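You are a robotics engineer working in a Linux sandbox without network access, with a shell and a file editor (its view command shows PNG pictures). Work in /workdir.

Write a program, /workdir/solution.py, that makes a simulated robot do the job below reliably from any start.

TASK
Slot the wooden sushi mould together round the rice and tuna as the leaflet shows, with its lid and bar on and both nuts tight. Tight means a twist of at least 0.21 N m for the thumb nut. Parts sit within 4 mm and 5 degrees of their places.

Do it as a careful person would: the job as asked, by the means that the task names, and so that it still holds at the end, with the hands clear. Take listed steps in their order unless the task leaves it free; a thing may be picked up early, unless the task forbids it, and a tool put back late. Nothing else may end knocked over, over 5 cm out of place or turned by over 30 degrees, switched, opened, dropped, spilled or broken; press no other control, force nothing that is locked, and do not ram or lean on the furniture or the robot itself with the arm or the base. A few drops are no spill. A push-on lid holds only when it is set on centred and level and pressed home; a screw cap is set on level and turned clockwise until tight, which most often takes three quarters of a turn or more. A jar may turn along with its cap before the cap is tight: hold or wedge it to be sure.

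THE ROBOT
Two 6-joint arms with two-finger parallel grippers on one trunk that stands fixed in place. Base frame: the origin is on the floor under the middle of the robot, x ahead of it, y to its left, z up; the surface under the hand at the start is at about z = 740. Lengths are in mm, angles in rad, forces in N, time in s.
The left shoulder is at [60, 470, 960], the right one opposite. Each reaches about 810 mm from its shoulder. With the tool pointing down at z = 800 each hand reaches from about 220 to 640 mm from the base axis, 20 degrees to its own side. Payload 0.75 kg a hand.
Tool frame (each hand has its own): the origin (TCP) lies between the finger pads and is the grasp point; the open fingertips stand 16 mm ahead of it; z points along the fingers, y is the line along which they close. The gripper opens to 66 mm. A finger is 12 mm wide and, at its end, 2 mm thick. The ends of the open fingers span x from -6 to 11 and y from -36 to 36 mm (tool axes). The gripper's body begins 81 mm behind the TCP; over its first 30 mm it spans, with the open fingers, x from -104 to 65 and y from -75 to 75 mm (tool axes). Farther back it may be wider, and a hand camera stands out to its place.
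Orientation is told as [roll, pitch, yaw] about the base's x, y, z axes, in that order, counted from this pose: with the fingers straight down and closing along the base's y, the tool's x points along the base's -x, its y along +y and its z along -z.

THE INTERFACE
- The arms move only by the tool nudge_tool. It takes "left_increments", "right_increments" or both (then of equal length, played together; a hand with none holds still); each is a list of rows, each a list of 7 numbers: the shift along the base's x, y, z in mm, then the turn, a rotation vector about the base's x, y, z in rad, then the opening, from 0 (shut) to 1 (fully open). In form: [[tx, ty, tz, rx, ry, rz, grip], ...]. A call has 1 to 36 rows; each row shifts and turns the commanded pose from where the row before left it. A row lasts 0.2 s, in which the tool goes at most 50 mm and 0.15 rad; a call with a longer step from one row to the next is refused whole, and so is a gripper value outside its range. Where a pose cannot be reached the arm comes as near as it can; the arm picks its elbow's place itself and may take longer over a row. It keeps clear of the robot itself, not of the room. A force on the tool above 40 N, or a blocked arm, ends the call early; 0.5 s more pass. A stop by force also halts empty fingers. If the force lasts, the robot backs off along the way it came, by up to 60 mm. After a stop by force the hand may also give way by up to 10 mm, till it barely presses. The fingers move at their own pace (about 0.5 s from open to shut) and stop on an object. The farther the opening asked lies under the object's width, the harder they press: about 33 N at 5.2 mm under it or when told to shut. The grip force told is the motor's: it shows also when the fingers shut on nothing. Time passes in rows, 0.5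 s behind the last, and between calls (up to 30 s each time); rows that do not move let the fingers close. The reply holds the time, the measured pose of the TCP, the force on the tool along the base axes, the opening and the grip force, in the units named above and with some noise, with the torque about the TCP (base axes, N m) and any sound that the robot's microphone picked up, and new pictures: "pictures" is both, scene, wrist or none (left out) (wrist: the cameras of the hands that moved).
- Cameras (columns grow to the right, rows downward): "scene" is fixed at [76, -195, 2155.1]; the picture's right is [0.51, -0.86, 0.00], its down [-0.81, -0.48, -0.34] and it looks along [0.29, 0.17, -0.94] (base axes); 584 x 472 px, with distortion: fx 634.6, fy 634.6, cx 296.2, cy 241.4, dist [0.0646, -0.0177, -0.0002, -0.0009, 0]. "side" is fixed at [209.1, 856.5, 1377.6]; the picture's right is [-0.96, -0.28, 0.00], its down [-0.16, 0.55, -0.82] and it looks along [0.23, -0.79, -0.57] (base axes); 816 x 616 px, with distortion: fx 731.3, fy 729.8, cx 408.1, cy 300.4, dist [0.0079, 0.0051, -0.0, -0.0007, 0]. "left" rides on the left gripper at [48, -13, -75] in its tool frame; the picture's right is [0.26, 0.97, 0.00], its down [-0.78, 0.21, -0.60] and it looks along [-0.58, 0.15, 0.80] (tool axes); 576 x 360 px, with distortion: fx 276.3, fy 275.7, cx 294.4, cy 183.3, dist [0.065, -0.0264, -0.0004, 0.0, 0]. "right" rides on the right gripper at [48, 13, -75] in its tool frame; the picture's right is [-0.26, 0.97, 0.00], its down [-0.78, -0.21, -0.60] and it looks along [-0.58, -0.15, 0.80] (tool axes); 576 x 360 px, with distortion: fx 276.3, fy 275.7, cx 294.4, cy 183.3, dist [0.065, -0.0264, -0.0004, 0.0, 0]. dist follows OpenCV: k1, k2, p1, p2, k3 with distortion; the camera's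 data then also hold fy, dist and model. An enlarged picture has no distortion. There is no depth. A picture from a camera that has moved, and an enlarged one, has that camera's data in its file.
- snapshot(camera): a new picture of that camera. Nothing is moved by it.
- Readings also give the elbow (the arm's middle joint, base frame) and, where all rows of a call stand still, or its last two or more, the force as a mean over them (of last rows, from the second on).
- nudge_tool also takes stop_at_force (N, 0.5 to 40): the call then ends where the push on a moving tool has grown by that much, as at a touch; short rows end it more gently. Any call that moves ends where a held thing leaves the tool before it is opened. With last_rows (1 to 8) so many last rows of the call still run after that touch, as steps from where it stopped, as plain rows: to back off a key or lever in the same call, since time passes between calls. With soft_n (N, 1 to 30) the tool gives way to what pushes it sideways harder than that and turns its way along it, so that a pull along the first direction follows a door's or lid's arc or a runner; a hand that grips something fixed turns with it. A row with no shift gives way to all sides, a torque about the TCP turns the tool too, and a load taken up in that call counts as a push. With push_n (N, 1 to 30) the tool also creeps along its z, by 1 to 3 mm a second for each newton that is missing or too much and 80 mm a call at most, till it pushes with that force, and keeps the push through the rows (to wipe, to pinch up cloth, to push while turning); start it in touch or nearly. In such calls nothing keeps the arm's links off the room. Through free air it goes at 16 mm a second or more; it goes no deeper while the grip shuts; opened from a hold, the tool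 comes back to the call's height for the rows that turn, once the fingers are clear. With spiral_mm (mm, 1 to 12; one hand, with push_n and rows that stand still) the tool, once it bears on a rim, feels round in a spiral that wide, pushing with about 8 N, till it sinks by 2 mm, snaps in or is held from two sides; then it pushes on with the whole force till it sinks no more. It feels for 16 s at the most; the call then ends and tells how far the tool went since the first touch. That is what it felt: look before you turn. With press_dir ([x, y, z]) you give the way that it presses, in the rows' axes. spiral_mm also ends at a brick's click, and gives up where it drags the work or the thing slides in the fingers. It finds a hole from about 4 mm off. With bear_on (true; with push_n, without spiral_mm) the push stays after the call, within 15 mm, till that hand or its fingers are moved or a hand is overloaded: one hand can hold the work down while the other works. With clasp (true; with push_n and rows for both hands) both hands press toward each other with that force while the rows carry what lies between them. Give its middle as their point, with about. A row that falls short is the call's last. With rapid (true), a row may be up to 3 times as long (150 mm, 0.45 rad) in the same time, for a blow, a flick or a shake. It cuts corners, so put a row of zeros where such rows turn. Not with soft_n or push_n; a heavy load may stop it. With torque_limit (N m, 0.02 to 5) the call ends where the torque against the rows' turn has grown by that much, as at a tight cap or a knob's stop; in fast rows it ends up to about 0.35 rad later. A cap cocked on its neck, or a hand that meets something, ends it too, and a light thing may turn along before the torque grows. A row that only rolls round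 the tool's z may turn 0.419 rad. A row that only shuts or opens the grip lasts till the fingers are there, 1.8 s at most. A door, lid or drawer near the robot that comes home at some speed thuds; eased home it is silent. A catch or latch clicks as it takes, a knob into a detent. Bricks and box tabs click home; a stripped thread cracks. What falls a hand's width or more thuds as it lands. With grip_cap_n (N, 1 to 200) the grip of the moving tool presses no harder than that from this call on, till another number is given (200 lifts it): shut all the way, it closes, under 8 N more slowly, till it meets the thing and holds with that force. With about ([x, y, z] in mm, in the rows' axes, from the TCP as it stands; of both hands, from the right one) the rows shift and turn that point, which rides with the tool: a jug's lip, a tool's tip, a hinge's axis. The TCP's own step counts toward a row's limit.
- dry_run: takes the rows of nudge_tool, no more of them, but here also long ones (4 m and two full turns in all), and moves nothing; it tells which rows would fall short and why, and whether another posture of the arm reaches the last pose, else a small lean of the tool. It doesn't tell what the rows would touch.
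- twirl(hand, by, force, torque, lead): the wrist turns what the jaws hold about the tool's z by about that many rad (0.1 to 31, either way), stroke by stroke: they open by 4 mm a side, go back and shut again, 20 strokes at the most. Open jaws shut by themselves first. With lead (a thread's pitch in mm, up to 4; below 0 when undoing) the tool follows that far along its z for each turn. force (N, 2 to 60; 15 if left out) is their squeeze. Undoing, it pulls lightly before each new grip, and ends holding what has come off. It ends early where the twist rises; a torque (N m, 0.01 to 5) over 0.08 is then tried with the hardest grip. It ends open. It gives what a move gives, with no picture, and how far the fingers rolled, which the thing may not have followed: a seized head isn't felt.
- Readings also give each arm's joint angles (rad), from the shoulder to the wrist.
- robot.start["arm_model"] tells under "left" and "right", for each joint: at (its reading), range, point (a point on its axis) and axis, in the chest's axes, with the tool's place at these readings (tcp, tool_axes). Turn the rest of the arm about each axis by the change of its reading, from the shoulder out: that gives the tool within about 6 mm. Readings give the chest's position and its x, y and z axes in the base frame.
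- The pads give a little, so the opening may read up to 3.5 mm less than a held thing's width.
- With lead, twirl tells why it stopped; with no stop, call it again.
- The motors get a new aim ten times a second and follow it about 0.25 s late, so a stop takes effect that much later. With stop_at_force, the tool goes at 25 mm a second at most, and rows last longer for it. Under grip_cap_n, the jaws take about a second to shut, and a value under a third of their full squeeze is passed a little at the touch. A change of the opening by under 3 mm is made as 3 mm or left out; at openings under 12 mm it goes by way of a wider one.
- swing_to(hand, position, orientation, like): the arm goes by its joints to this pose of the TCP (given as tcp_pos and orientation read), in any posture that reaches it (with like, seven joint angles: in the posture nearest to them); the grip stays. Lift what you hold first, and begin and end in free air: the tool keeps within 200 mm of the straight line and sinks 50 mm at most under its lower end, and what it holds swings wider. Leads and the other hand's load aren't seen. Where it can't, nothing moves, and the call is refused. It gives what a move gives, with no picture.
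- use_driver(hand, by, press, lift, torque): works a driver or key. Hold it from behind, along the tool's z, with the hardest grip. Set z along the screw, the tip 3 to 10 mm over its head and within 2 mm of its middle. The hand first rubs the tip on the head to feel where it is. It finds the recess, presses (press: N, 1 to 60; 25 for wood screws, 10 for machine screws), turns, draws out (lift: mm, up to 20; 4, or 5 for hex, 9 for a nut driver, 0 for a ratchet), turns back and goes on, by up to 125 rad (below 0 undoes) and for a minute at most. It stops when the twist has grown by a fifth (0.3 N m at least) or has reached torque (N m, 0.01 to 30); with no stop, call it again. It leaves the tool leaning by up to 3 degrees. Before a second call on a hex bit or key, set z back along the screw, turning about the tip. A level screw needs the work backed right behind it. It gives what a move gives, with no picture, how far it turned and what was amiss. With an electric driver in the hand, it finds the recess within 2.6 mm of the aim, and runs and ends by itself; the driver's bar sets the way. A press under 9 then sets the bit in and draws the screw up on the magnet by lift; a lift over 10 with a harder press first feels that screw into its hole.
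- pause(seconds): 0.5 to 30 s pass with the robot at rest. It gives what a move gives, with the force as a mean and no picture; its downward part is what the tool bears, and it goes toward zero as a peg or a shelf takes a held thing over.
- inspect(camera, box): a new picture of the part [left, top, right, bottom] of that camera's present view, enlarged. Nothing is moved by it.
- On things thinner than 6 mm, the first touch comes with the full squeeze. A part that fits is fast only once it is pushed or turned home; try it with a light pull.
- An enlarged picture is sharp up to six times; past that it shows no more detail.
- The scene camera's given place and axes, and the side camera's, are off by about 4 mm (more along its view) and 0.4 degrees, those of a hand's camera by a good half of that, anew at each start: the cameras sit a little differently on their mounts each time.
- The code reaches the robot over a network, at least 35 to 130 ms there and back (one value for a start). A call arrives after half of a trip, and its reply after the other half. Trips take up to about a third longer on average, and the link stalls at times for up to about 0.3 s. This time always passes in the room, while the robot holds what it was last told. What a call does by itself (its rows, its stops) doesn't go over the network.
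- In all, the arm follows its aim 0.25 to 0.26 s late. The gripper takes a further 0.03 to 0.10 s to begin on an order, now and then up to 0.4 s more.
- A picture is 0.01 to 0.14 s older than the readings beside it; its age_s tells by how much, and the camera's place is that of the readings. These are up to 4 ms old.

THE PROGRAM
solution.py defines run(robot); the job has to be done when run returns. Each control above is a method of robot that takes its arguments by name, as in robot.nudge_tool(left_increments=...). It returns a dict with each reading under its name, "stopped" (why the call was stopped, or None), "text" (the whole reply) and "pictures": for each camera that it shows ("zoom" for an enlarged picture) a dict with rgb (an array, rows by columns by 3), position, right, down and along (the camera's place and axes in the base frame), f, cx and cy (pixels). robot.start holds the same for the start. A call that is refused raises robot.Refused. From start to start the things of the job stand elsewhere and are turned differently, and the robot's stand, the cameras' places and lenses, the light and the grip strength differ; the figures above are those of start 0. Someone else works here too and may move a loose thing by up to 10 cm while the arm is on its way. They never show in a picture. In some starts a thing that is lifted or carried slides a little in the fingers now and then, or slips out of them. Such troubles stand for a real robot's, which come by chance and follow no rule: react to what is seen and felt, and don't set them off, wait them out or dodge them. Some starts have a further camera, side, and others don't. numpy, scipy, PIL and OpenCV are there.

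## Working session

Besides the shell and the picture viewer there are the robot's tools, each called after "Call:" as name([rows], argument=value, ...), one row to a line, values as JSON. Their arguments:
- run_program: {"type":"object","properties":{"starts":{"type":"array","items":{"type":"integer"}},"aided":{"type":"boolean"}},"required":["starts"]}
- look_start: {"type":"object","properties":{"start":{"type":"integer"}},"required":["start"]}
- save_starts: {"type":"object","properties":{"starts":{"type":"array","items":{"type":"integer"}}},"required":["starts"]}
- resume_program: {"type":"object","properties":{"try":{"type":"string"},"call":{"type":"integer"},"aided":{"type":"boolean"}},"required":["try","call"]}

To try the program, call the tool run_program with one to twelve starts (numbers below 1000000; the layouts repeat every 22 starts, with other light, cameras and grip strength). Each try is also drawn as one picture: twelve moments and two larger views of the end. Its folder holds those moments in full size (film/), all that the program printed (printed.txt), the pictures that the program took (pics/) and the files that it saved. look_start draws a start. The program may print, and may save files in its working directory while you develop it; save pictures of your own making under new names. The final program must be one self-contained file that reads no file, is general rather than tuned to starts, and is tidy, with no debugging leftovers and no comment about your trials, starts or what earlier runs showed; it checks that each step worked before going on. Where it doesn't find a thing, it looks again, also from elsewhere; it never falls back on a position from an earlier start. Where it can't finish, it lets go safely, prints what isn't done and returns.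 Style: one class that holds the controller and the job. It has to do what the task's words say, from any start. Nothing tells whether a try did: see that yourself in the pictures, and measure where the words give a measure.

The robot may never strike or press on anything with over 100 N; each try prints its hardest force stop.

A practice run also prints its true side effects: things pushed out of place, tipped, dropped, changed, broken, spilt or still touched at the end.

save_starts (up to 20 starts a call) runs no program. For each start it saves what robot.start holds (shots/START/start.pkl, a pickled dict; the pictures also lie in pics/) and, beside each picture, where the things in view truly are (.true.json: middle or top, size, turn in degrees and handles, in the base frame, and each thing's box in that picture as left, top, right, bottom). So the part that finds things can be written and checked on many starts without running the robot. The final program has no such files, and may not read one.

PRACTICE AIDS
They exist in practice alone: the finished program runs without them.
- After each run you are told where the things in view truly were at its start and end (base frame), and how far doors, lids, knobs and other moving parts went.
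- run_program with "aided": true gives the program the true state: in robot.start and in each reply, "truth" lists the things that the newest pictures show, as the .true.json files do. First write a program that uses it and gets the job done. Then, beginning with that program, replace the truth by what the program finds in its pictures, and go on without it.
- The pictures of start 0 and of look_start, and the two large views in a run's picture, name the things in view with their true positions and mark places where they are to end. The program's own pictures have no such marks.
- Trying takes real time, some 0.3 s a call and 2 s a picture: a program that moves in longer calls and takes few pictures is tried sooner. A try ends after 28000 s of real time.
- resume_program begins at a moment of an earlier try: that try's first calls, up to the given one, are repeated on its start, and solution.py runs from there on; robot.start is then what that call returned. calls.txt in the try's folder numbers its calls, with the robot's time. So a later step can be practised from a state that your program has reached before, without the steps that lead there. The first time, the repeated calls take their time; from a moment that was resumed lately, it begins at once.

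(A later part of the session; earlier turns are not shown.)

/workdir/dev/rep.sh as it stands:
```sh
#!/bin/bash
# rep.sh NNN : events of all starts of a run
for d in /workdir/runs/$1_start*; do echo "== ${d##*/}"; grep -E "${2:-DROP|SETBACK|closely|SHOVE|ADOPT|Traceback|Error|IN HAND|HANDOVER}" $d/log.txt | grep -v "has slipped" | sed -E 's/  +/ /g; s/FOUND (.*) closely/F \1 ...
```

Call:
run_program(starts=[17,23,24,25,26,27,28,29,30,31,36,39], aided=true)

```text
start 17: the program ran to its end; ended at 3450 s after 1302 calls; force stops 1, the hardest at 44 N; side effects: none; picture: runs/035_start17/film.png
truly, at the start (base frame, mm): mould base middle [373.0, 47.0, 815.0], turned 6.0 degrees; rice bar middle [413.0, 457.0, 761.0], turned -21.0 degrees; tuna slice middle [542.0, 471.0, 754.0], turned 94.0 degrees; tuna slice middle [493.0, 322.0, 754.0], turned -90.0 degrees; long wall middle [391.0, -183.0, 774.0], turned -90.0 degrees; long wall middle [446.0, -184.0, 774.0], turned -90.0 degrees; end wall middle [506.0, -139.0, 774.0], turned -90.0 degrees; end wall middle [561.0, -139.0, 774.0], turned -90.0 degrees; mould lid middle [665.0, 476.0, 764.0], turned 88.0 degrees; clamp bar middle [567.0, 96.0, 756.0], turned -90.0 degrees; thumb nut middle [634.0, -285.0, 757.0], turned 158.0 degrees; thumb nut middle [656.0, -190.0, 757.0], turned 130.0 degrees; black cutting board middle [507.0, 96.0, 748.0], turned -90.0 degrees
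truly, at the end (base frame, mm): mould base middle [277.0, -29.0, 806.0], turned 90.0 degrees; rice bar middle [277.0, -29.0, 780.0], turned -90.0 degrees; tuna slice middle [277.0, 10.0, 797.0], turned -90.0 degrees; tuna slice middle [277.0, -67.0, 797.0], turned 90.0 degrees; long wall middle [194.0, -37.0, 756.0], turned 90.0 degrees; long wall middle [446.0, -184.0, 774.0], turned -90.0 degrees; end wall middle [506.0, -139.0, 774.0], turned -90.0 degrees; end wall middle [561.0, -139.0, 774.0], turned -90.0 degrees; mould lid middle [665.0, 476.0, 763.0], turned 89.0 degrees; clamp bar middle [567.0, 96.0, 756.0], turned -90.0 degrees; thumb nut middle [634.0, -285.0, 757.0], turned 158.0 degrees; thumb nut middle [656.0, -190.0, 757.0], turned 130.0 degrees
Setback: the fingers have missed the tuna.
Setback: the long wall has slipped from the fingers.
Setback: the long wall is not to be found.
Setback: the right arm was stopped on its way.
Setback: the right arm was stopped on its way.
Setback: the right arm was stopped on its way.
Setback: the long wall is not to be found.
Setback: the right arm was stopped on its way.
Setback: the right arm was stopped on its way.
Setback: the right arm was stopped on its way.
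Setback: the right arm was stopped on its way.
Setback: the right arm was stopped on its way.
Not done: rice, tuna, tuna, long wall, long wall, end wall, end wall, lid, bar, nut, nut.

start 23: the program ran to its end; ended at 1262 s after 673 calls; force stops 0; side effects: none; picture: runs/035_start23/film.png
truly, at the start (base frame, mm): mould base middle [364.0, 71.0, 815.0], turned 163.0 degrees; rice bar middle [375.0, 299.0, 761.0], turned -108.0 degrees; tuna slice middle [492.0, 354.0, 754.0], turned -90.0 degrees; tuna slice middle [492.0, 246.0, 754.0], turned -90.0 degrees; long wall middle [392.0, -260.0, 774.0], turned -90.0 degrees; long wall middle [447.0, -260.0, 774.0], turned -90.0 degrees; end wall middle [507.0, -215.0, 774.0], turned -90.0 degrees; end wall middle [562.0, -215.0, 774.0], turned -90.0 degrees; mould lid middle [609.0, 384.0, 765.0], turned -5.0 degrees; clamp bar middle [580.0, 92.0, 756.0], turned 91.0 degrees; thumb nut middle [517.0, -361.0, 757.0], turned 88.0 degrees; thumb nut middle [605.0, -390.0, 753.0], turned 39.0 degrees; black cutting board middle [507.0, 20.0, 748.0], turned -90.0 degrees
truly, at the end (base frame, mm): mould base middle [277.0, -24.0, 806.0], turned 91.0 degrees; rice bar middle [277.0, -24.0, 780.0], turned 91.0 degrees; tuna slice middle [278.0, -64.0, 797.0], turned 91.0 degrees; tuna slice middle [277.0, 14.0, 797.0], turned 91.0 degrees; long wall middle [246.0, -25.0, 785.0], turned 91.0 degrees; long wall middle [308.0, -24.0, 785.0], turned 90.0 degrees; end wall middle [278.0, -110.0, 785.0], turned -180.0 degrees; end wall middle [276.0, 62.0, 785.0], turned -179.0 degrees; mould lid middle [277.0, -24.0, 819.0], turned -90.0 degrees; clamp bar middle [277.0, -24.0, 843.0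], turned 91.0 degrees; thumb nut middle [278.0, -150.0, 865.0], turned 175.0 degrees; thumb nut middle [276.0, 102.0, 865.0], turned 121.0 degrees
Setback: the rice has slipped from the fingers.
Setback: the nut has slipped from the fingers.
The mould is together and both nuts are tight.

start 24: the program ran to its end; ended at 894 s after 454 calls; force stops 0; side effects: none; picture: runs/035_start24/film.png
truly, at the start (base frame, mm): mould base middle [348.0, -79.0, 815.0], turned 1.0 degrees; rice bar middle [276.0, 329.0, 752.0], turned -138.0 degrees; tuna slice middle [513.0, 435.0, 749.0], turned 0.0 degrees; tuna slice middle [499.0, 289.0, 754.0], turned -56.0 degrees; long wall middle [387.0, -269.0, 774.0], turned -90.0 degrees; long wall middle [442.0, -269.0, 774.0], turned -90.0 degrees; end wall middle [502.0, -224.0, 774.0], turned -90.0 degrees; end wall middle [557.0, -224.0, 774.0], turned -90.0 degrees; mould lid middle [646.0, 331.0, 765.0], turned -14.0 degrees; clamp bar middle [562.0, 11.0, 756.0], turned -90.0 degrees; thumb nut middle [334.0, -193.0, 754.0], turned -83.0 degrees; thumb nut middle [509.0, -377.0, 757.0], turned 58.0 degrees; black cutting board middle [502.0, 11.0, 748.0], turned -90.0 degrees
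truly, at the end (base frame, mm): mould base middle [273.0, -19.0, 806.0], turned 90.0 degrees; rice bar middle [272.0, -19.0, 780.0], turned -90.0 degrees; tuna slice middle [514.0, 435.0, 745.0], turned 0.0 degrees; tuna slice middle [272.0, 23.0, 798.0], turned 91.0 degrees; long wall middle [387.0, -268.0, 774.0], turned -90.0 degrees; long wall middle [442.0, -268.0, 774.0], turned -90.0 degrees; end wall middle [502.0, -223.0, 774.0], turned -90.0 degrees; end wall middle [557.0, -223.0, 774.0], turned -90.0 degrees; mould lid middle [646.0, 332.0, 765.0], turned -14.0 degrees; clamp bar middle [562.0, 12.0, 756.0], turned -90.0 degrees; thumb nut middle [334.0, -193.0, 754.0], turned -83.0 degrees; thumb nut middle [509.0, -376.0, 757.0], turned 58.0 degrees
Setback: the rice has slipped from the fingers.
Setback: the tuna has slipped from the fingers.
Setback: the tuna is not to be found.
Setback: the tuna is not to be found.
Setback: the tuna is not to be found.
Setback: the tuna is not to be found.
Setback: the tuna will not sit right.
Not done: tuna, tuna, long wall, long wall, end wall, end wall, lid, bar, nut, nut.

start 25: the program ran to its end; ended at 2008 s after 1065 calls; force stops 0; side effects: none; picture: runs/035_start25/film.png
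truly, at the start (base frame, mm): mould base middle [349.0, 108.0, 814.0], turned -139.0 degrees; rice bar middle [344.0, 448.0, 759.0], turned 60.0 degrees; tuna slice middle [423.0, 313.0, 754.0], turned 99.0 degrees; tuna slice middle [492.0, 346.0, 754.0], turned -90.0 degrees; long wall middle [392.0, -160.0, 774.0], turned -90.0 degrees; long wall middle [447.0, -160.0, 774.0], turned -90.0 degrees; end wall middle [507.0, -115.0, 774.0], turned -90.0 degrees; end wall middle [562.0, -115.0, 774.0], turned -90.0 degrees; mould lid middle [590.0, 466.0, 765.0], turned -108.0 degrees; clamp bar middle [567.0, 120.0, 756.0], turned -90.0 degrees; thumb nut middle [535.0, -216.0, 757.0], turned 58.0 degrees; thumb nut middle [640.0, -315.0, 748.0], turned 12.0 degrees; black cutting board middle [507.0, 120.0, 748.0], turned -90.0 degrees
truly, at the end (base frame, mm): mould base middle [288.0, -8.0, 806.0], turned -89.0 degrees; rice bar middle [287.0, -9.0, 780.0], turned 90.0 degrees; tuna slice middle [288.0, 30.0, 797.0], turned -89.0 degrees; tuna slice middle [289.0, -47.0, 797.0], turned 91.0 degrees; long wall middle [257.0, -9.0, 785.0], turned 91.0 degrees; long wall middle [318.0, -8.0, 785.0], turned 91.0 degrees; end wall middle [289.0, -94.0, 785.0], turned -180.0 degrees; end wall middle [287.0, 78.0, 785.0], turned -180.0 degrees; mould lid middle [288.0, -8.0, 819.0], turned 91.0 degrees; clamp bar middle [288.0, -8.0, 843.0], turned -89.0 degrees; thumb nut middle [289.0, -134.0, 865.0], turned 147.0 degrees; thumb nut middle [287.0, 118.0, 865.0], turned -6.0 degrees
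Setback: the long wall has slipped from the fingers.
Setback: the long wall has slipped from the fingers.
Setback: the end wall has slipped from the fingers.
Setback: the lid has slipped from the fingers.
Setback: the nut has slipped from the fingers.
The mould is together and both nuts are tight.

start 26: the program ran to its end; ended at 1803 s after 975 calls; force stops 0; side effects: none; picture: runs/035_start26/film.png
truly, at the start (base frame, mm): mould base middle [350.0, 119.0, 815.0], turned -137.0 degrees; rice bar middle [368.0, 423.0, 761.0], turned 48.0 degrees; tuna slice middle [494.0, 447.0, 754.0], turned -92.0 degrees; tuna slice middle [543.0, 345.0, 754.0], turned -131.0 degrees; long wall middle [371.0, -163.0, 774.0], turned -92.0 degrees; long wall middle [426.0, -165.0, 774.0], turned -92.0 degrees; end wall middle [487.0, -122.0, 774.0], turned -92.0 degrees; end wall middle [542.0, -124.0, 774.0], turned -92.0 degrees; mould lid middle [626.0, 440.0, 765.0], turned -14.0 degrees; clamp bar middle [620.0, -73.0, 756.0], turned -84.0 degrees; thumb nut middle [613.0, -289.0, 757.0], turned -6.0 degrees; thumb nut middle [501.0, -216.0, 757.0], turned -129.0 degrees; black cutting board middle [496.0, 113.0, 748.0], turned -92.0 degrees
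truly, at the end (base frame, mm): mould base middle [262.0, -21.0, 806.0], turned -91.0 degrees; rice bar middle [263.0, -21.0, 780.0], turned -92.0 degrees; tuna slice middle [261.0, -60.0, 797.0], turned -92.0 degrees; tuna slice middle [263.0, 19.0, 797.0], turned -92.0 degrees; long wall middle [232.0, -20.0, 785.0], turned 88.0 degrees; long wall middle [293.0, -22.0, 785.0], turned 88.0 degrees; end wall middle [260.0, -107.0, 786.0], turned 178.0 degrees; end wall middle [265.0, 65.0, 785.0], turned 179.0 degrees; mould lid middle [262.0, -21.0, 819.0], turned -92.0 degrees; clamp bar middle [262.0, -21.0, 843.0], turned -91.0 degrees; thumb nut middle [265.0, 105.0, 865.0], turned 74.0 degrees; thumb nut middle [259.0, -147.0, 865.0], turned -73.0 degrees
Setback: the rice has slipped from the fingers.
Setback: the tuna has slipped from the fingers.
Setback: the tuna is not where it was.
Setback: the end wall has slipped from the fingers.
Setback: the lid has slipped from the fingers.
Setback: the nut has slipped from the fingers.
The mould is together and both nuts are tight.

start 27: the program ran to its end; ended at 1440 s after 836 calls; force stops 0; side effects: none; picture: runs/035_start27/film.png
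truly, at the start (base frame, mm): mould base middle [398.0, 27.0, 815.0], turned -93.0 degrees; rice bar middle [348.0, 354.0, 761.0], turned 137.0 degrees; tuna slice middle [488.0, 412.0, 754.0], turned -24.0 degrees; tuna slice middle [486.0, 235.0, 754.0], turned 29.0 degrees; long wall middle [372.0, -257.0, 774.0], turned -91.0 degrees; long wall middle [427.0, -258.0, 774.0], turned -91.0 degrees; end wall middle [488.0, -214.0, 774.0], turned -91.0 degrees; end wall middle [543.0, -215.0, 774.0], turned -91.0 degrees; mould lid middle [642.0, 298.0, 765.0], turned -21.0 degrees; clamp bar middle [552.0, 20.0, 756.0], turned -91.0 degrees; thumb nut middle [588.0, -249.0, 757.0], turned 87.0 degrees; thumb nut middle [511.0, -318.0, 757.0], turned 163.0 degrees; black cutting board middle [492.0, 21.0, 748.0], turned -91.0 degrees
truly, at the end (base frame, mm): mould base middle [260.0, -21.0, 806.0], turned -91.0 degrees; rice bar middle [260.0, -20.0, 780.0], turned -91.0 degrees; tuna slice middle [261.0, -60.0, 797.0], turned -91.0 degrees; tuna slice middle [262.0, 17.0, 797.0], turned 89.0 degrees; long wall middle [230.0, -21.0, 785.0], turned 89.0 degrees; long wall middle [291.0, -22.0, 785.0], turned 89.0 degrees; end wall middle [262.0, 65.0, 785.0], turned 179.0 degrees; end wall middle [258.0, -107.0, 785.0], turned 179.0 degrees; mould lid middle [260.0, -22.0, 819.0], turned -91.0 degrees; clamp bar middle [260.0, -21.0, 843.0], turned -91.0 degrees; thumb nut middle [263.0, 105.0, 865.0], turned 170.0 degrees; thumb nut middle [257.0, -147.0, 865.0], turned -107.0 degrees
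Setback: the tuna has slipped from the fingers.
Setback: the long wall has slipped from the fingers.
Setback: the end wall has slipped from the fingers.
Setback: the lid has slipped from the fingers.
The mould is together and both nuts are tight.

start 28: the program ran to its end; ended at 1394 s after 731 calls; force stops 0; side effects: none; picture: runs/035_start28/film.png
truly, at the start (base frame, mm): mould base middle [396.0, 139.0, 815.0], turned -154.0 degrees; rice bar middle [336.0, 437.0, 760.0], turned -6.0 degrees; tuna slice middle [659.0, 385.0, 752.0], turned -94.0 degrees; tuna slice middle [390.0, 308.0, 754.0], turned 16.0 degrees; long wall middle [398.0, -173.0, 774.0], turned -89.0 degrees; long wall middle [453.0, -172.0, 774.0], turned -89.0 degrees; end wall middle [512.0, -125.0, 774.0], turned -89.0 degrees; end wall middle [567.0, -124.0, 774.0], turned -89.0 degrees; mould lid middle [511.0, 473.0, 765.0], turned -121.0 degrees; clamp bar middle [631.0, 100.0, 756.0], turned 90.0 degrees; thumb nut middle [583.0, -249.0, 757.0], turned -109.0 degrees; thumb nut middle [658.0, -142.0, 757.0], turned 1.0 degrees; black cutting board middle [507.0, 109.0, 748.0], turned -89.0 degrees
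truly, at the end (base frame, mm): mould base middle [280.0, -25.0, 806.0], turned -88.0 degrees; rice bar middle [280.0, -24.0, 780.0], turned -88.0 degrees; tuna slice middle [282.0, -66.0, 797.0], turned -90.0 degrees; tuna slice middle [281.0, 15.0, 797.0], turned -87.0 degrees; long wall middle [249.0, -26.0, 785.0], turned 92.0 degrees; long wall middle [314.0, -26.0, 792.0], turned -90.0 degrees; end wall middle [512.0, -126.0, 774.0], turned -89.0 degrees; end wall middle [567.0, -125.0, 774.0], turned -89.0 degrees; mould lid middle [510.0, 472.0, 765.0], turned -121.0 degrees; clamp bar middle [631.0, 100.0, 756.0], turned 90.0 degrees; thumb nut middle [583.0, -249.0, 757.0], turned -109.0 degrees; thumb nut middle [658.0, -143.0, 757.0], turned 1.0 degrees
Setback: the rice has slipped from the fingers.
Setback: the long wall has slipped from the fingers.
Setback: the tuna is not to be found.
Setback: the tuna is not to be found.
Setback: the tuna is not to be found.
Setback: the tuna is not to be found.
Setback: the rice will not sit right.
Setback: the tuna is not to be found.
Not done: rice, tuna, tuna, long wall, long wall, end wall, end wall, lid, bar, nut, nut.

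start 29: the program ran to its end; ended at 1615 s after 902 calls; force stops 0; side effects: none; picture: runs/035_start29/film.png
truly, at the start (base frame, mm): mould base middle [452.0, 20.0, 815.0], turned -90.0 degrees; rice bar middle [362.0, 347.0, 761.0], turned -50.0 degrees; tuna slice middle [499.0, 392.0, 754.0], turned 162.0 degrees; tuna slice middle [460.0, 220.0, 754.0], turned 1.0 degrees; long wall middle [392.0, -260.0, 774.0], turned -90.0 degrees; long wall middle [447.0, -260.0, 774.0], turned -90.0 degrees; end wall middle [507.0, -215.0, 774.0], turned -90.0 degrees; end wall middle [562.0, -215.0, 774.0], turned -90.0 degrees; mould lid middle [608.0, 273.0, 765.0], turned -112.0 degrees; clamp bar middle [567.0, 20.0, 756.0], turned -90.0 degrees; thumb nut middle [578.0, -313.0, 757.0], turned -77.0 degrees; thumb nut middle [585.0, -423.0, 748.0], turned 110.0 degrees; black cutting board middle [507.0, 20.0, 748.0], turned -90.0 degrees
truly, at the end (base frame, mm): mould base middle [276.0, -22.0, 806.0], turned -90.0 degrees; rice bar middle [277.0, -22.0, 780.0], turned -90.0 degrees; tuna slice middle [278.0, -63.0, 797.0], turned -90.0 degrees; tuna slice middle [277.0, 13.0, 797.0], turned 90.0 degrees; long wall middle [245.0, -22.0, 785.0], turned 90.0 degrees; long wall middle [307.0, -22.0, 785.0], turned 90.0 degrees; end wall middle [276.0, -108.0, 785.0], turned -180.0 degrees; end wall middle [276.0, 64.0, 785.0], turned 180.0 degrees; mould lid middle [276.0, -22.0, 819.0], turned 90.0 degrees; clamp bar middle [276.0, -22.0, 843.0], turned -89.0 degrees; thumb nut middle [276.0, -148.0, 865.0], turned 14.0 degrees; thumb nut middle [275.0, 104.0, 865.0], turned -163.0 degrees
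Setback: the long wall has slipped from the fingers.
Setback: the long wall has slipped from the fingers.
Setback: the end wall has slipped from the fingers.
Setback: the end wall has slipped from the fingers.
Setback: the nut has slipped from the fingers.
The mould is together and both nuts are tight.

start 30: the program ran to its end; ended at 1864 s after 1009 calls; force stops 0; side effects: none; picture: runs/035_start30/film.png
truly, at the start (base frame, mm): mould base middle [419.0, 37.0, 815.0], turned 105.0 degrees; rice bar middle [431.0, 462.0, 752.0], turned 169.0 degrees; tuna slice middle [570.0, 251.0, 754.0], turned 8.0 degrees; tuna slice middle [473.0, 293.0, 754.0], turned 86.0 degrees; long wall middle [392.0, -260.0, 774.0], turned -90.0 degrees; long wall middle [447.0, -260.0, 774.0], turned -90.0 degrees; end wall middle [507.0, -215.0, 774.0], turned -90.0 degrees; end wall middle [562.0, -215.0, 774.0], turned -90.0 degrees; mould lid middle [579.0, 374.0, 765.0], turned 89.0 degrees; clamp bar middle [567.0, 20.0, 756.0], turned -90.0 degrees; thumb nut middle [627.0, -291.0, 757.0], turned -18.0 degrees; thumb nut middle [519.0, -418.0, 748.0], turned -67.0 degrees; black cutting board middle [507.0, 20.0, 748.0], turned -90.0 degrees
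truly, at the end (base frame, mm): mould base middle [275.0, -30.0, 806.0], turned 91.0 degrees; rice bar middle [275.0, -29.0, 780.0], turned 91.0 degrees; tuna slice middle [275.0, -67.0, 797.0], turned -89.0 degrees; tuna slice middle [274.0, 9.0, 797.0], turned -89.0 degrees; long wall middle [244.0, -30.0, 785.0], turned 91.0 degrees; long wall middle [306.0, -29.0, 785.0], turned 91.0 degrees; end wall middle [276.0, -116.0, 785.0], turned -179.0 degrees; end wall middle [273.0, 56.0, 785.0], turned -179.0 degrees; mould lid middle [275.0, -30.0, 819.0], turned 91.0 degrees; clamp bar middle [275.0, -30.0, 843.0], turned -89.0 degrees; thumb nut middle [272.0, 96.0, 865.0], turned 75.0 degrees; thumb nut middle [277.0, -156.0, 865.0], turned 22.0 degrees
Setback: the rice has slipped from the fingers.
Setback: the tuna has slipped from the fingers.
Setback: the tuna has slipped from the fingers.
Setback: the long wall has slipped from the fingers.
Setback: the long wall has slipped from the fingers.
Setback: the end wall has slipped from the fingers.
Setback: the lid has slipped from the fingers.
The mould is together and both nuts are tight.

start 31: the program ran to its end; ended at 1720 s after 896 calls; force stops 0; side effects: none; picture: runs/035_start31/film.png
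truly, at the start (base frame, mm): mould base middle [452.0, 70.0, 815.0], turned -90.0 degrees; rice bar middle [366.0, 379.0, 761.0], turned 59.0 degrees; tuna slice middle [490.0, 353.0, 754.0], turned 1.0 degrees; tuna slice middle [345.0, 240.0, 752.0], turned -86.0 degrees; long wall middle [392.0, -210.0, 774.0], turned -90.0 degrees; long wall middle [447.0, -210.0, 774.0], turned -90.0 degrees; end wall middle [507.0, -165.0, 774.0], turned -90.0 degrees; end wall middle [562.0, -165.0, 774.0], turned -90.0 degrees; mould lid middle [556.0, 430.0, 765.0], turned 179.0 degrees; clamp bar middle [616.0, 100.0, 756.0], turned 106.0 degrees; thumb nut middle [501.0, -373.0, 748.0], turned -113.0 degrees; thumb nut middle [668.0, -202.0, 753.0], turned 56.0 degrees; black cutting board middle [507.0, 70.0, 748.0], turned -90.0 degrees; sushi mould leaflet middle [780.0, 70.0, 873.0], turned -90.0 degrees
truly, at the end (base frame, mm): mould base middle [269.0, -25.0, 806.0], turned -87.0 degrees; rice bar middle [269.0, -24.0, 780.0], turned -87.0 degrees; tuna slice middle [271.0, -64.0, 797.0], turned 93.0 degrees; tuna slice middle [267.0, 12.0, 797.0], turned 93.0 degrees; long wall middle [238.0, -27.0, 785.0], turned 93.0 degrees; long wall middle [300.0, -24.0, 785.0], turned 93.0 degrees; end wall middle [273.0, -111.0, 785.0], turned -177.0 degrees; end wall middle [264.0, 60.0, 785.0], turned -177.0 degrees; mould lid middle [269.0, -26.0, 819.0], turned 93.0 degrees; clamp bar middle [269.0, -25.0, 843.0], turned 93.0 degrees; thumb nut middle [276.0, -151.0, 865.0], turned -18.0 degrees; thumb nut middle [262.0, 100.0, 865.0], turned 157.0 degrees
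Setback: the tuna has slipped from the fingers.
Setback: the nut has slipped from the fingers.
Setback: the nut is not where it was.
The mould is together and both nuts are tight.

start 36: the program ran to its end; ended at 1741 s after 893 calls; force stops 8, the hardest at 40 N; side effects: press end0 is still touched; press long0 is still touched; picture: runs/035_start36/film.png
truly, at the start (base frame, mm): mould base middle [397.0, 149.0, 814.0], turned 97.0 degrees; rice bar middle [373.0, 428.0, 752.0], turned 84.0 degrees; tuna slice middle [541.0, 459.0, 754.0], turned -89.0 degrees; tuna slice middle [556.0, 339.0, 754.0], turned 86.0 degrees; long wall middle [449.0, -157.0, 774.0], turned -89.0 degrees; long wall middle [504.0, -156.0, 774.0], turned -89.0 degrees; end wall middle [563.0, -110.0, 774.0], turned -89.0 degrees; end wall middle [618.0, -109.0, 774.0], turned -89.0 degrees; mould lid middle [624.0, 436.0, 765.0], turned -86.0 degrees; clamp bar middle [696.0, 267.0, 756.0], turned -87.0 degrees; thumb nut middle [618.0, -267.0, 757.0], turned 142.0 degrees; thumb nut middle [552.0, -313.0, 748.0], turned -18.0 degrees; black cutting board middle [560.0, 125.0, 748.0], turned -89.0 degrees
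truly, at the end (base frame, mm): mould base middle [333.0, -22.0, 806.0], turned 91.0 degrees; rice bar middle [337.0, -19.0, 780.0], turned -89.0 degrees; tuna slice middle [342.0, -58.0, 797.0], turned 83.0 degrees; tuna slice middle [338.0, 32.0, 797.0], turned -96.0 degrees; long wall middle [291.0, -122.0, 788.0], turned 81.0 degrees; long wall middle [373.0, -22.0, 785.0], turned -89.0 degrees; end wall middle [323.0, -219.0, 793.0], turned 167.0 degrees; end wall middle [618.0, -110.0, 774.0], turned -89.0 degrees; mould lid middle [624.0, 435.0, 765.0], turned -86.0 degrees; clamp bar middle [696.0, 266.0, 756.0], turned -87.0 degrees; thumb nut middle [618.0, -268.0, 757.0], turned 142.0 degrees; thumb nut middle [552.0, -313.0, 748.0], turned -18.0 degrees; black cutting board middle [560.0, 125.0, 748.0], turned -89.0 degrees; sushi mould leaflet middle [831.0, 128.0, 873.0], turned -91.0 degrees
Setback: the rice has slipped from the fingers.
Setback: the rice has slipped from the fingers.
Setback: the tuna has slipped from the fingers.
Setback: the long wall has slipped from the fingers.
Setback: the long wall is not where it was.
Setback: the long wall is not where it was.
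Setback: the long wall is not where it was.
Setback: the end wall does not go in.
Setback: the end wall has met something over its place.
Setback: the end wall has met something over its place.
Setback: the end wall has met something over its place.
Setback: the end wall has met something over its place.
Setback: the end wall has met something over its place.
Not done: end wall, end wall, lid, bar, nut, nut.

start 39: the program ran to its end; ended at 1900 s after 766 calls; force stops 0; side effects: none; picture: runs/035_start39/film.png
truly, at the start (base frame, mm): mould base middle [373.0, 47.0, 815.0], turned 6.0 degrees; rice bar middle [413.0, 457.0, 761.0], turned -21.0 degrees; tuna slice middle [542.0, 471.0, 754.0], turned 94.0 degrees; tuna slice middle [493.0, 322.0, 754.0], turned -90.0 degrees; long wall middle [391.0, -183.0, 774.0], turned -90.0 degrees; long wall middle [446.0, -184.0, 774.0], turned -90.0 degrees; end wall middle [506.0, -139.0, 774.0], turned -90.0 degrees; end wall middle [561.0, -139.0, 774.0], turned -90.0 degrees; mould lid middle [665.0, 476.0, 764.0], turned 88.0 degrees; clamp bar middle [567.0, 96.0, 756.0], turned -90.0 degrees; thumb nut middle [634.0, -285.0, 757.0], turned 158.0 degrees; thumb nut middle [656.0, -190.0, 757.0], turned 130.0 degrees; black cutting board middle [507.0, 96.0, 748.0], turned -90.0 degrees
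truly, at the end (base frame, mm): mould base middle [277.0, -27.0, 806.0], turned 90.0 degrees; rice bar middle [276.0, -27.0, 780.0], turned -89.0 degrees; tuna slice middle [278.0, -66.0, 797.0], turned -89.0 degrees; tuna slice middle [278.0, 11.0, 797.0], turned 90.0 degrees; long wall middle [194.0, -15.0, 756.0], turned 90.0 degrees; long wall middle [446.0, -184.0, 774.0], turned -90.0 degrees; end wall middle [506.0, -139.0, 774.0], turned -90.0 degrees; end wall middle [561.0, -139.0, 774.0], turned -90.0 degrees; mould lid middle [665.0, 476.0, 763.0], turned 89.0 degrees; clamp bar middle [567.0, 96.0, 756.0], turned -90.0 degrees; thumb nut middle [634.0, -285.0, 757.0], turned 158.0 degrees; thumb nut middle [656.0, -190.0, 757.0], turned 130.0 degrees
Setback: the rice has slipped from the fingers.
Setback: the tuna has slipped from the fingers.
Setback: the long wall has slipped from the fingers.
Setback: the right arm was stopped on its way.
Setback: the right arm was stopped on its way.
Setback: the right arm was stopped on its way.
Setback: the right arm was stopped on its way.
Setback: the long wall is not to be found.
Not done: long wall, long wall, end wall, end wall, lid, bar, nut, nut.
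```

```bash
cd /workdir; grep "RELEASED bar" runs/035*/log.txt | cut -c6-100; grep -c "PRESSED bar" runs/035*/log.txt | tr '\n' ' ' | sed 's/runs.035_//g; s/.log.txt//g'; echo; for s in 17 39 24 28 36; do bash dev/rep.sh 035 "" 125 | awk -v s="== 035_start$s" '/^==/{f=($0==s)} f' | head -24; done
```

```text
035_start23/log.txt:[1015]   RELEASED bar True [ 0.4 -0.1 10.   0.4 -3.6  0.3]
035_start25/log.txt:[1706]   RELEASED bar True [-0.   0.7  8.  -0.7  3.4 -0. ]
035_start26/log.txt:[1506]   RELEASED bar True [-0.3 -0.1  4.   1.   1.3  0.2]
035_start27/log.txt:[1216]   RELEASED bar True [ 0.1 -0.5  9.1  0.  -3.8  0.3]
035_start29/log.txt:[1363]   RELEASED bar True [ 0.1 -0.3  8.9 -0.5  3.7  0.6]
035_start30/log.txt:[1632]   RELEASED bar True [-0.4  0.1  9.9  0.1  4.2  0.2]
035_start31/log.txt:[1336]   RELEASED bar True [-0.1  1.3 17.5  0.3 -1.5 -1.1]
start17:0 start23:1 start24:0 start25:1 start26:1 start27:2 start28:0 start29:1 start30:2 start31:2 start36:0 start39:0 
== 035_start17
[270] SB the fingers have missed the tuna
[300] F tuna [488.1 324.5 754.3] m 0.61 up [0.02, -0.03, 1.0] ERR[-1.6 1.5 1.6] yaw 0.8 tilt 1.8/0
[500] DROP long wall [244.4 -34.6 826.6]
[946] F tuna [277.5 10.6 798.2] m 0.6 up [0.04, 0.02, 1.0] ERR[-0. -0.9 2.3] yaw 0.3 tilt 2.3/0
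[964] ADOPTED tuna
[964] SB the long wall is not to be found
[1249] SB the right arm was stopped on its way
[1486] SB the right arm was stopped on its way
[1738] SB the right arm was stopped on its way
[2167] F rice [280.3 -29.1 775.6] m 0.56 up [-0.04, -0.01, 1.0] ERR[2.7 -1.6 -3.6] yaw 0.0 tilt 2.6/0
[2191] F tuna [278.8 -63.8 795.9] m 0.64 up [0.03, 0.0, 1.0] ERR[1.1 1.6 -0.3] yaw 0.7 tilt 1.9/0
[2208] ADOPTED tuna
[2218] F tuna [277.6 10.4 796.9] m 0.62 up [-0.05, 0.01, 1.0] ERR[-0. -1.2 0.6] yaw 0.3 tilt 2.9/0
[2237] ADOPTED tuna
[2237] SB the long wall is not to be found
[2432] SB the right arm was stopped on its way
[2704] SB the right arm was stopped on its way
[2951] SB the right arm was stopped on its way
[3180] SB the right arm was stopped on its way
[3438] SB the right arm was stopped on its way
== 035_start39
[214] DROP rice [448.5 274.5 885.9]
[253] F rice [448.5 274.6 761.4] m 0.79 up [-0.0, -0.0, 1.0] ERR[-1.5 1.6 1.7] yaw 0.3 tilt 0.4/0
[363] DROP tuna [449. 258.6 774.4]
[403] F tuna [449.4 258.6 754.1] m 0.7 up [0.01, -0.0, 1.0] ERR[-0.4 1.2 1.1] yaw 0.1 tilt 0.7/0
[584] DROP long wall [264.3 -49.8 827.6]
[831] SB the right arm was stopped on its way
[1064] SB the right arm was stopped on its way
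[1294] SB the right arm was stopped on its way
[1528] SB the right arm was stopped on its way
[1883] SB the long wall is not to be found
== 035_start24
[100] F nut [331. -194.4 754.9] m 0.59 up [-0.99, -0.11, -0.01] ERR[-0.6 0.1 1.4] yaw -0.8 tilt 90.7/90
[337] DROP rice [274.6 329. 761.2]
[379] F rice [273.6 330.1 753.1] m 0.79 up [-0.01, 0.01, 1.0] ERR[2. 0.3 1.9] yaw -0.5 tilt 0.8/0
[542] DROP tuna [270.9 23.3 811.1]
[581] F tuna [270.4 22.1 798.8] m 0.61 up [0.01, -0.02, 1.0] ERR[0.6 0.4 1.1] yaw -0.2 tilt 1.3/0
[600] ADOPTED tuna
[620] SB the tuna is not to be found
[647] F tuna [270.4 22. 797.9] m 0.64 up [-0.02, -0.01, 1.0] ERR[0.6 0.3 0.3] yaw -0.3 tilt 1.2/0
[662] ADOPTED tuna
[681] SB the tuna is not to be found
[709] F tuna [270.7 22. 797.8] m 0.6 up [0.05, 0.0, 1.0] ERR[1. 0.3 0.1] yaw -0.6 tilt 2.6/0
[730] ADOPTED tuna
[749] SB the tuna is not to be found
[775] F tuna [270.5 22. 798.1] m 0.62 up [0.02, -0.01, 1.0] ERR[0.8 0.3 0.4] yaw -0.8 tilt 1.3/0
[795] ADOPTED tuna
[814] SB the tuna is not to be found
[839] F tuna [270.2 22.1 798.8] m 0.6 up [0.03, -0.01, 1.0] ERR[0.7 0.4 0.9] yaw -0.6 tilt 2.0/0
[858] ADOPTED tuna
[878] SB the tuna will not sit right
== 035_start28
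[333] DROP rice [416.6 232.2 775.3]
[371] F rice [416.5 231. 760.1] m 0.79 up [0.01, -0.01, 1.0] ERR[-2.1 2. 2. ] yaw 0.2 tilt 0.8/0
[499] SHOVE tuna left [694.9 390.4 758.1] [0.3 -0. -1. ] [-55. 0. 0.] [1.6 0.1 5.3]
[560] F tuna [630.9 389.8 753.2] m 0.63 up [0.02, 0.0, 1.0] ERR[-2.4 2.8 1. ] yaw 0.6 tilt 1.2/0
[782] DROP long wall [315. -20.2 793.2]
[820] F long wall [310.9 -22.3 791.3] m 0.69 up [-0.14, -0.0, 0.99] ERR[-0. 0.7 0.9] yaw 0.7 tilt 8.1/8
[880] F long wall [311.4 -22.3 790.5] m 0.68 up [-0.14, -0.01, 0.99] ERR[0.2 1.1 -0. ] yaw 0.8 tilt 7.9/8
[1020] F tuna [281.5 -62.6 797.5] m 0.66 up [0.01, 0.0, 1.0] ERR[0. -0.3 2.1] yaw 0.4 tilt 0.7/0
[1037] ADOPTED tuna
[1037] SB the tuna is not to be found
[1044] F tuna [278.7 18. 797.1] m 0.56 up [0.02, -0.0, 1.0] ERR[0.1 0.3 1.7] yaw 0.3 tilt 1.4/0
[1071] F tuna [281.4 -62.5 797.6] m 0.6 up [0.06, 0.01, 1.0] ERR[-0.2 -0.2 2.3] yaw 0.5 tilt 3.5/0
[1091] ADOPTED tuna
[1137] F rice [283.4 -22.1 778.9] m 0.54 up [0.04, 0.02, 1.0] ERR[5.8 -0.8 0.5] yaw -0.3 tilt 2.9/0
[1155] SB the tuna is not to be found
[1164] F tuna [281.6 -62.4 797.6] m 0.6 up [0.06, 0.01, 1.0] ERR[-0.1 -0.1 2.3] yaw 0.4 tilt 3.2/0
[1183] ADOPTED tuna
[1183] SB the tuna is not to be found
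[1196] F tuna [281.8 -62.8 799.3] m 0.57 up [0.02, 0.01, 1.0] ERR[0.1 -0.5 4. ] yaw 0.1 tilt 1.1/0
[1215] SHOVE tuna left [292.5 -59.7 833.2] [0. 0. -1.] [-33.8 -9.1 0. ] [0.1 0. 5.5]
[1313] F tuna [280.3 -62.6 798.2] m 0.51 up [0.06, 0.0, 1.0] ERR[0.6 0.7 3. ] yaw 1.1 tilt 3.7/0
[1331] ADOPTED tuna
[1331] SB the tuna is not to be found
== 035_start36
[313] DROP rice [454.6 248.4 769.7]
[350] F rice [454.2 246.8 762.4] m 0.8 up [-0.01, -0.01, 1.0] ERR[-0.3 0.4 2.6] yaw 0.1 tilt 0.8/0
[430] F rice [453.1 244.7 761.8] m 0.79 up [-0.01, -0.01, 1.0] ERR[-0.7 0.1 1.9] yaw 0.4 tilt 1.0/0
[575] DROP tuna [534.8 459.7 769.2]
[618] F tuna [535.4 460.2 755.7] m 0.62 up [0.02, 0.01, 1.0] ERR[-1.2 0.6 2.4] yaw -0.4 tilt 1.1/0
[754] DROP long wall [361.3 -74.6 876.9]
[831] F long wall [370.2 -129.4 784.9] m 0.52 up [-0.02, -0.3, 0.95] ERR[0.7 -0.8 0.6] yaw -0.0 tilt 17.5/162
[895] SB the long wall is not where it was
[952] F long wall [369.7 -129.4 784.1] m 0.52 up [-0.02, -0.3, 0.95] ERR[0.5 -0.6 -0.3] yaw -0.0 tilt 17.5/162
[1021] SB the long wall is not where it was
[1074] F long wall [369.5 -129.3 784.4] m 0.52 up [-0.02, -0.3, 0.95] ERR[0.4 -0.4 -0.1] yaw -0.0 tilt 17.8/162
[1138] SB the long wall is not where it was
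[1193] F long wall [369.4 -129.6 785.1] m 0.52 up [-0.02, -0.3, 0.95] ERR[0.5 -0.6 0.5] yaw 0.0 tilt 17.7/162
[1646] SB the end wall does not go in
[1656] IN HAND 0.35 [7. 0. -15.7 0.3 50.8 -0.5]
[1661] SB the end wall has met something over its place
[1671] IN HAND 0.34 [-14.3 -0.1 -10.4 -0.1 -25.2 0.2]
[1676] SB the end wall has met something over its place
[1682] IN HAND 0.34 [13.9 -0.1 -1.5 -0.2 -50.4 0.4]
[1686] SB the end wall has met something over its place
[1692] IN HAND 0.32 [20.5 -0.1 2.1 -0.2 -63. 0.5]
[1697] SB the end wall has met something over its place
[1703] IN HAND 0.35 [33. -0.3 12.7 -0.9 -43.3 1.2]
```

```bash
cd /workdir; ls dev dev/src runs | head -150; wc -l dev/src/*.py; cat solution.py
```

```text
dev:
__pycache__
basetrack.py
build.py
clean.py
clean_v030.py
col.py
data.py
det1.py
det2.py
det3.py
dimfit.py
e.py
ed.py
exp1.py
exp2.py
exp3.py
exp4.py
exp5.py
exp6.py
exp7.py
fingerfit.py
fingerfit2.py
geom.py
head.py
kin.py
layouts.py
main.py
mont.py
nutfit.py
offl1.py
regress.py
rep.sh
seg.sh
src
src_v024
src_v027
src_v028
src_v029
src_v030
src_v032
strip.py
t.py
t2.py
tools.py
track.py
tune.py
util.py
v.py

dev/src:
a_geometry.py
b_vision.py
c_models.py
d_estimate.py
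d_search.py
e_motion.py
f_handle.py
g_job.py

runs:
003_start0
004_start0
005_start0
006_start7
007_start11
007_start21
007_start5
007_start6
008_start7
009_start7
010_start7
011_start7
012_start0
012_start11
012_start5
012_start7
013_start5
014_start5
015_start0
015_start11
015_start5
015_start7
016_start7
016_start9
017_start0
017_start10
017_start11
017_start3
017_start4
017_start5
017_start7
017_start8
018_start3
018_start5
019_start3
020_start3
020_start5
021_start3
022_start3
022_start5
022_start9
023_start0
023_start10
023_start11
023_start12
023_start13
023_start3
023_start5
023_start6
023_start7
023_start8
024_start0
024_start11
024_start12
024_start3
024_start5
024_start6
024_start7
024_start8
025_start0
025_start1
025_start10
025_start2
025_start3
025_start4
025_start5
025_start6
025_start7
025_start8
025_start9
026_start11
026_start12
026_start13
026_start14
026_start15
026_start16
026_start17
026_start18
026_start19
026_start20
026_start21
027_start1
027_start10
027_start14
027_start17
027_start2
027_start21
027_start3
027_start9
   252 dev/src/a_geometry.py
   164 dev/src/b_vision.py
   206 dev/src/c_models.py
   261 dev/src/d_estimate.py
   189 dev/src/d_search.py
   261 dev/src/e_motion.py
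   575 dev/src/f_handle.py
   304 dev/src/g_job.py
  2212 total
import sys; sys.path.insert(0,'/workdir/dev')
from exp6 import run
```

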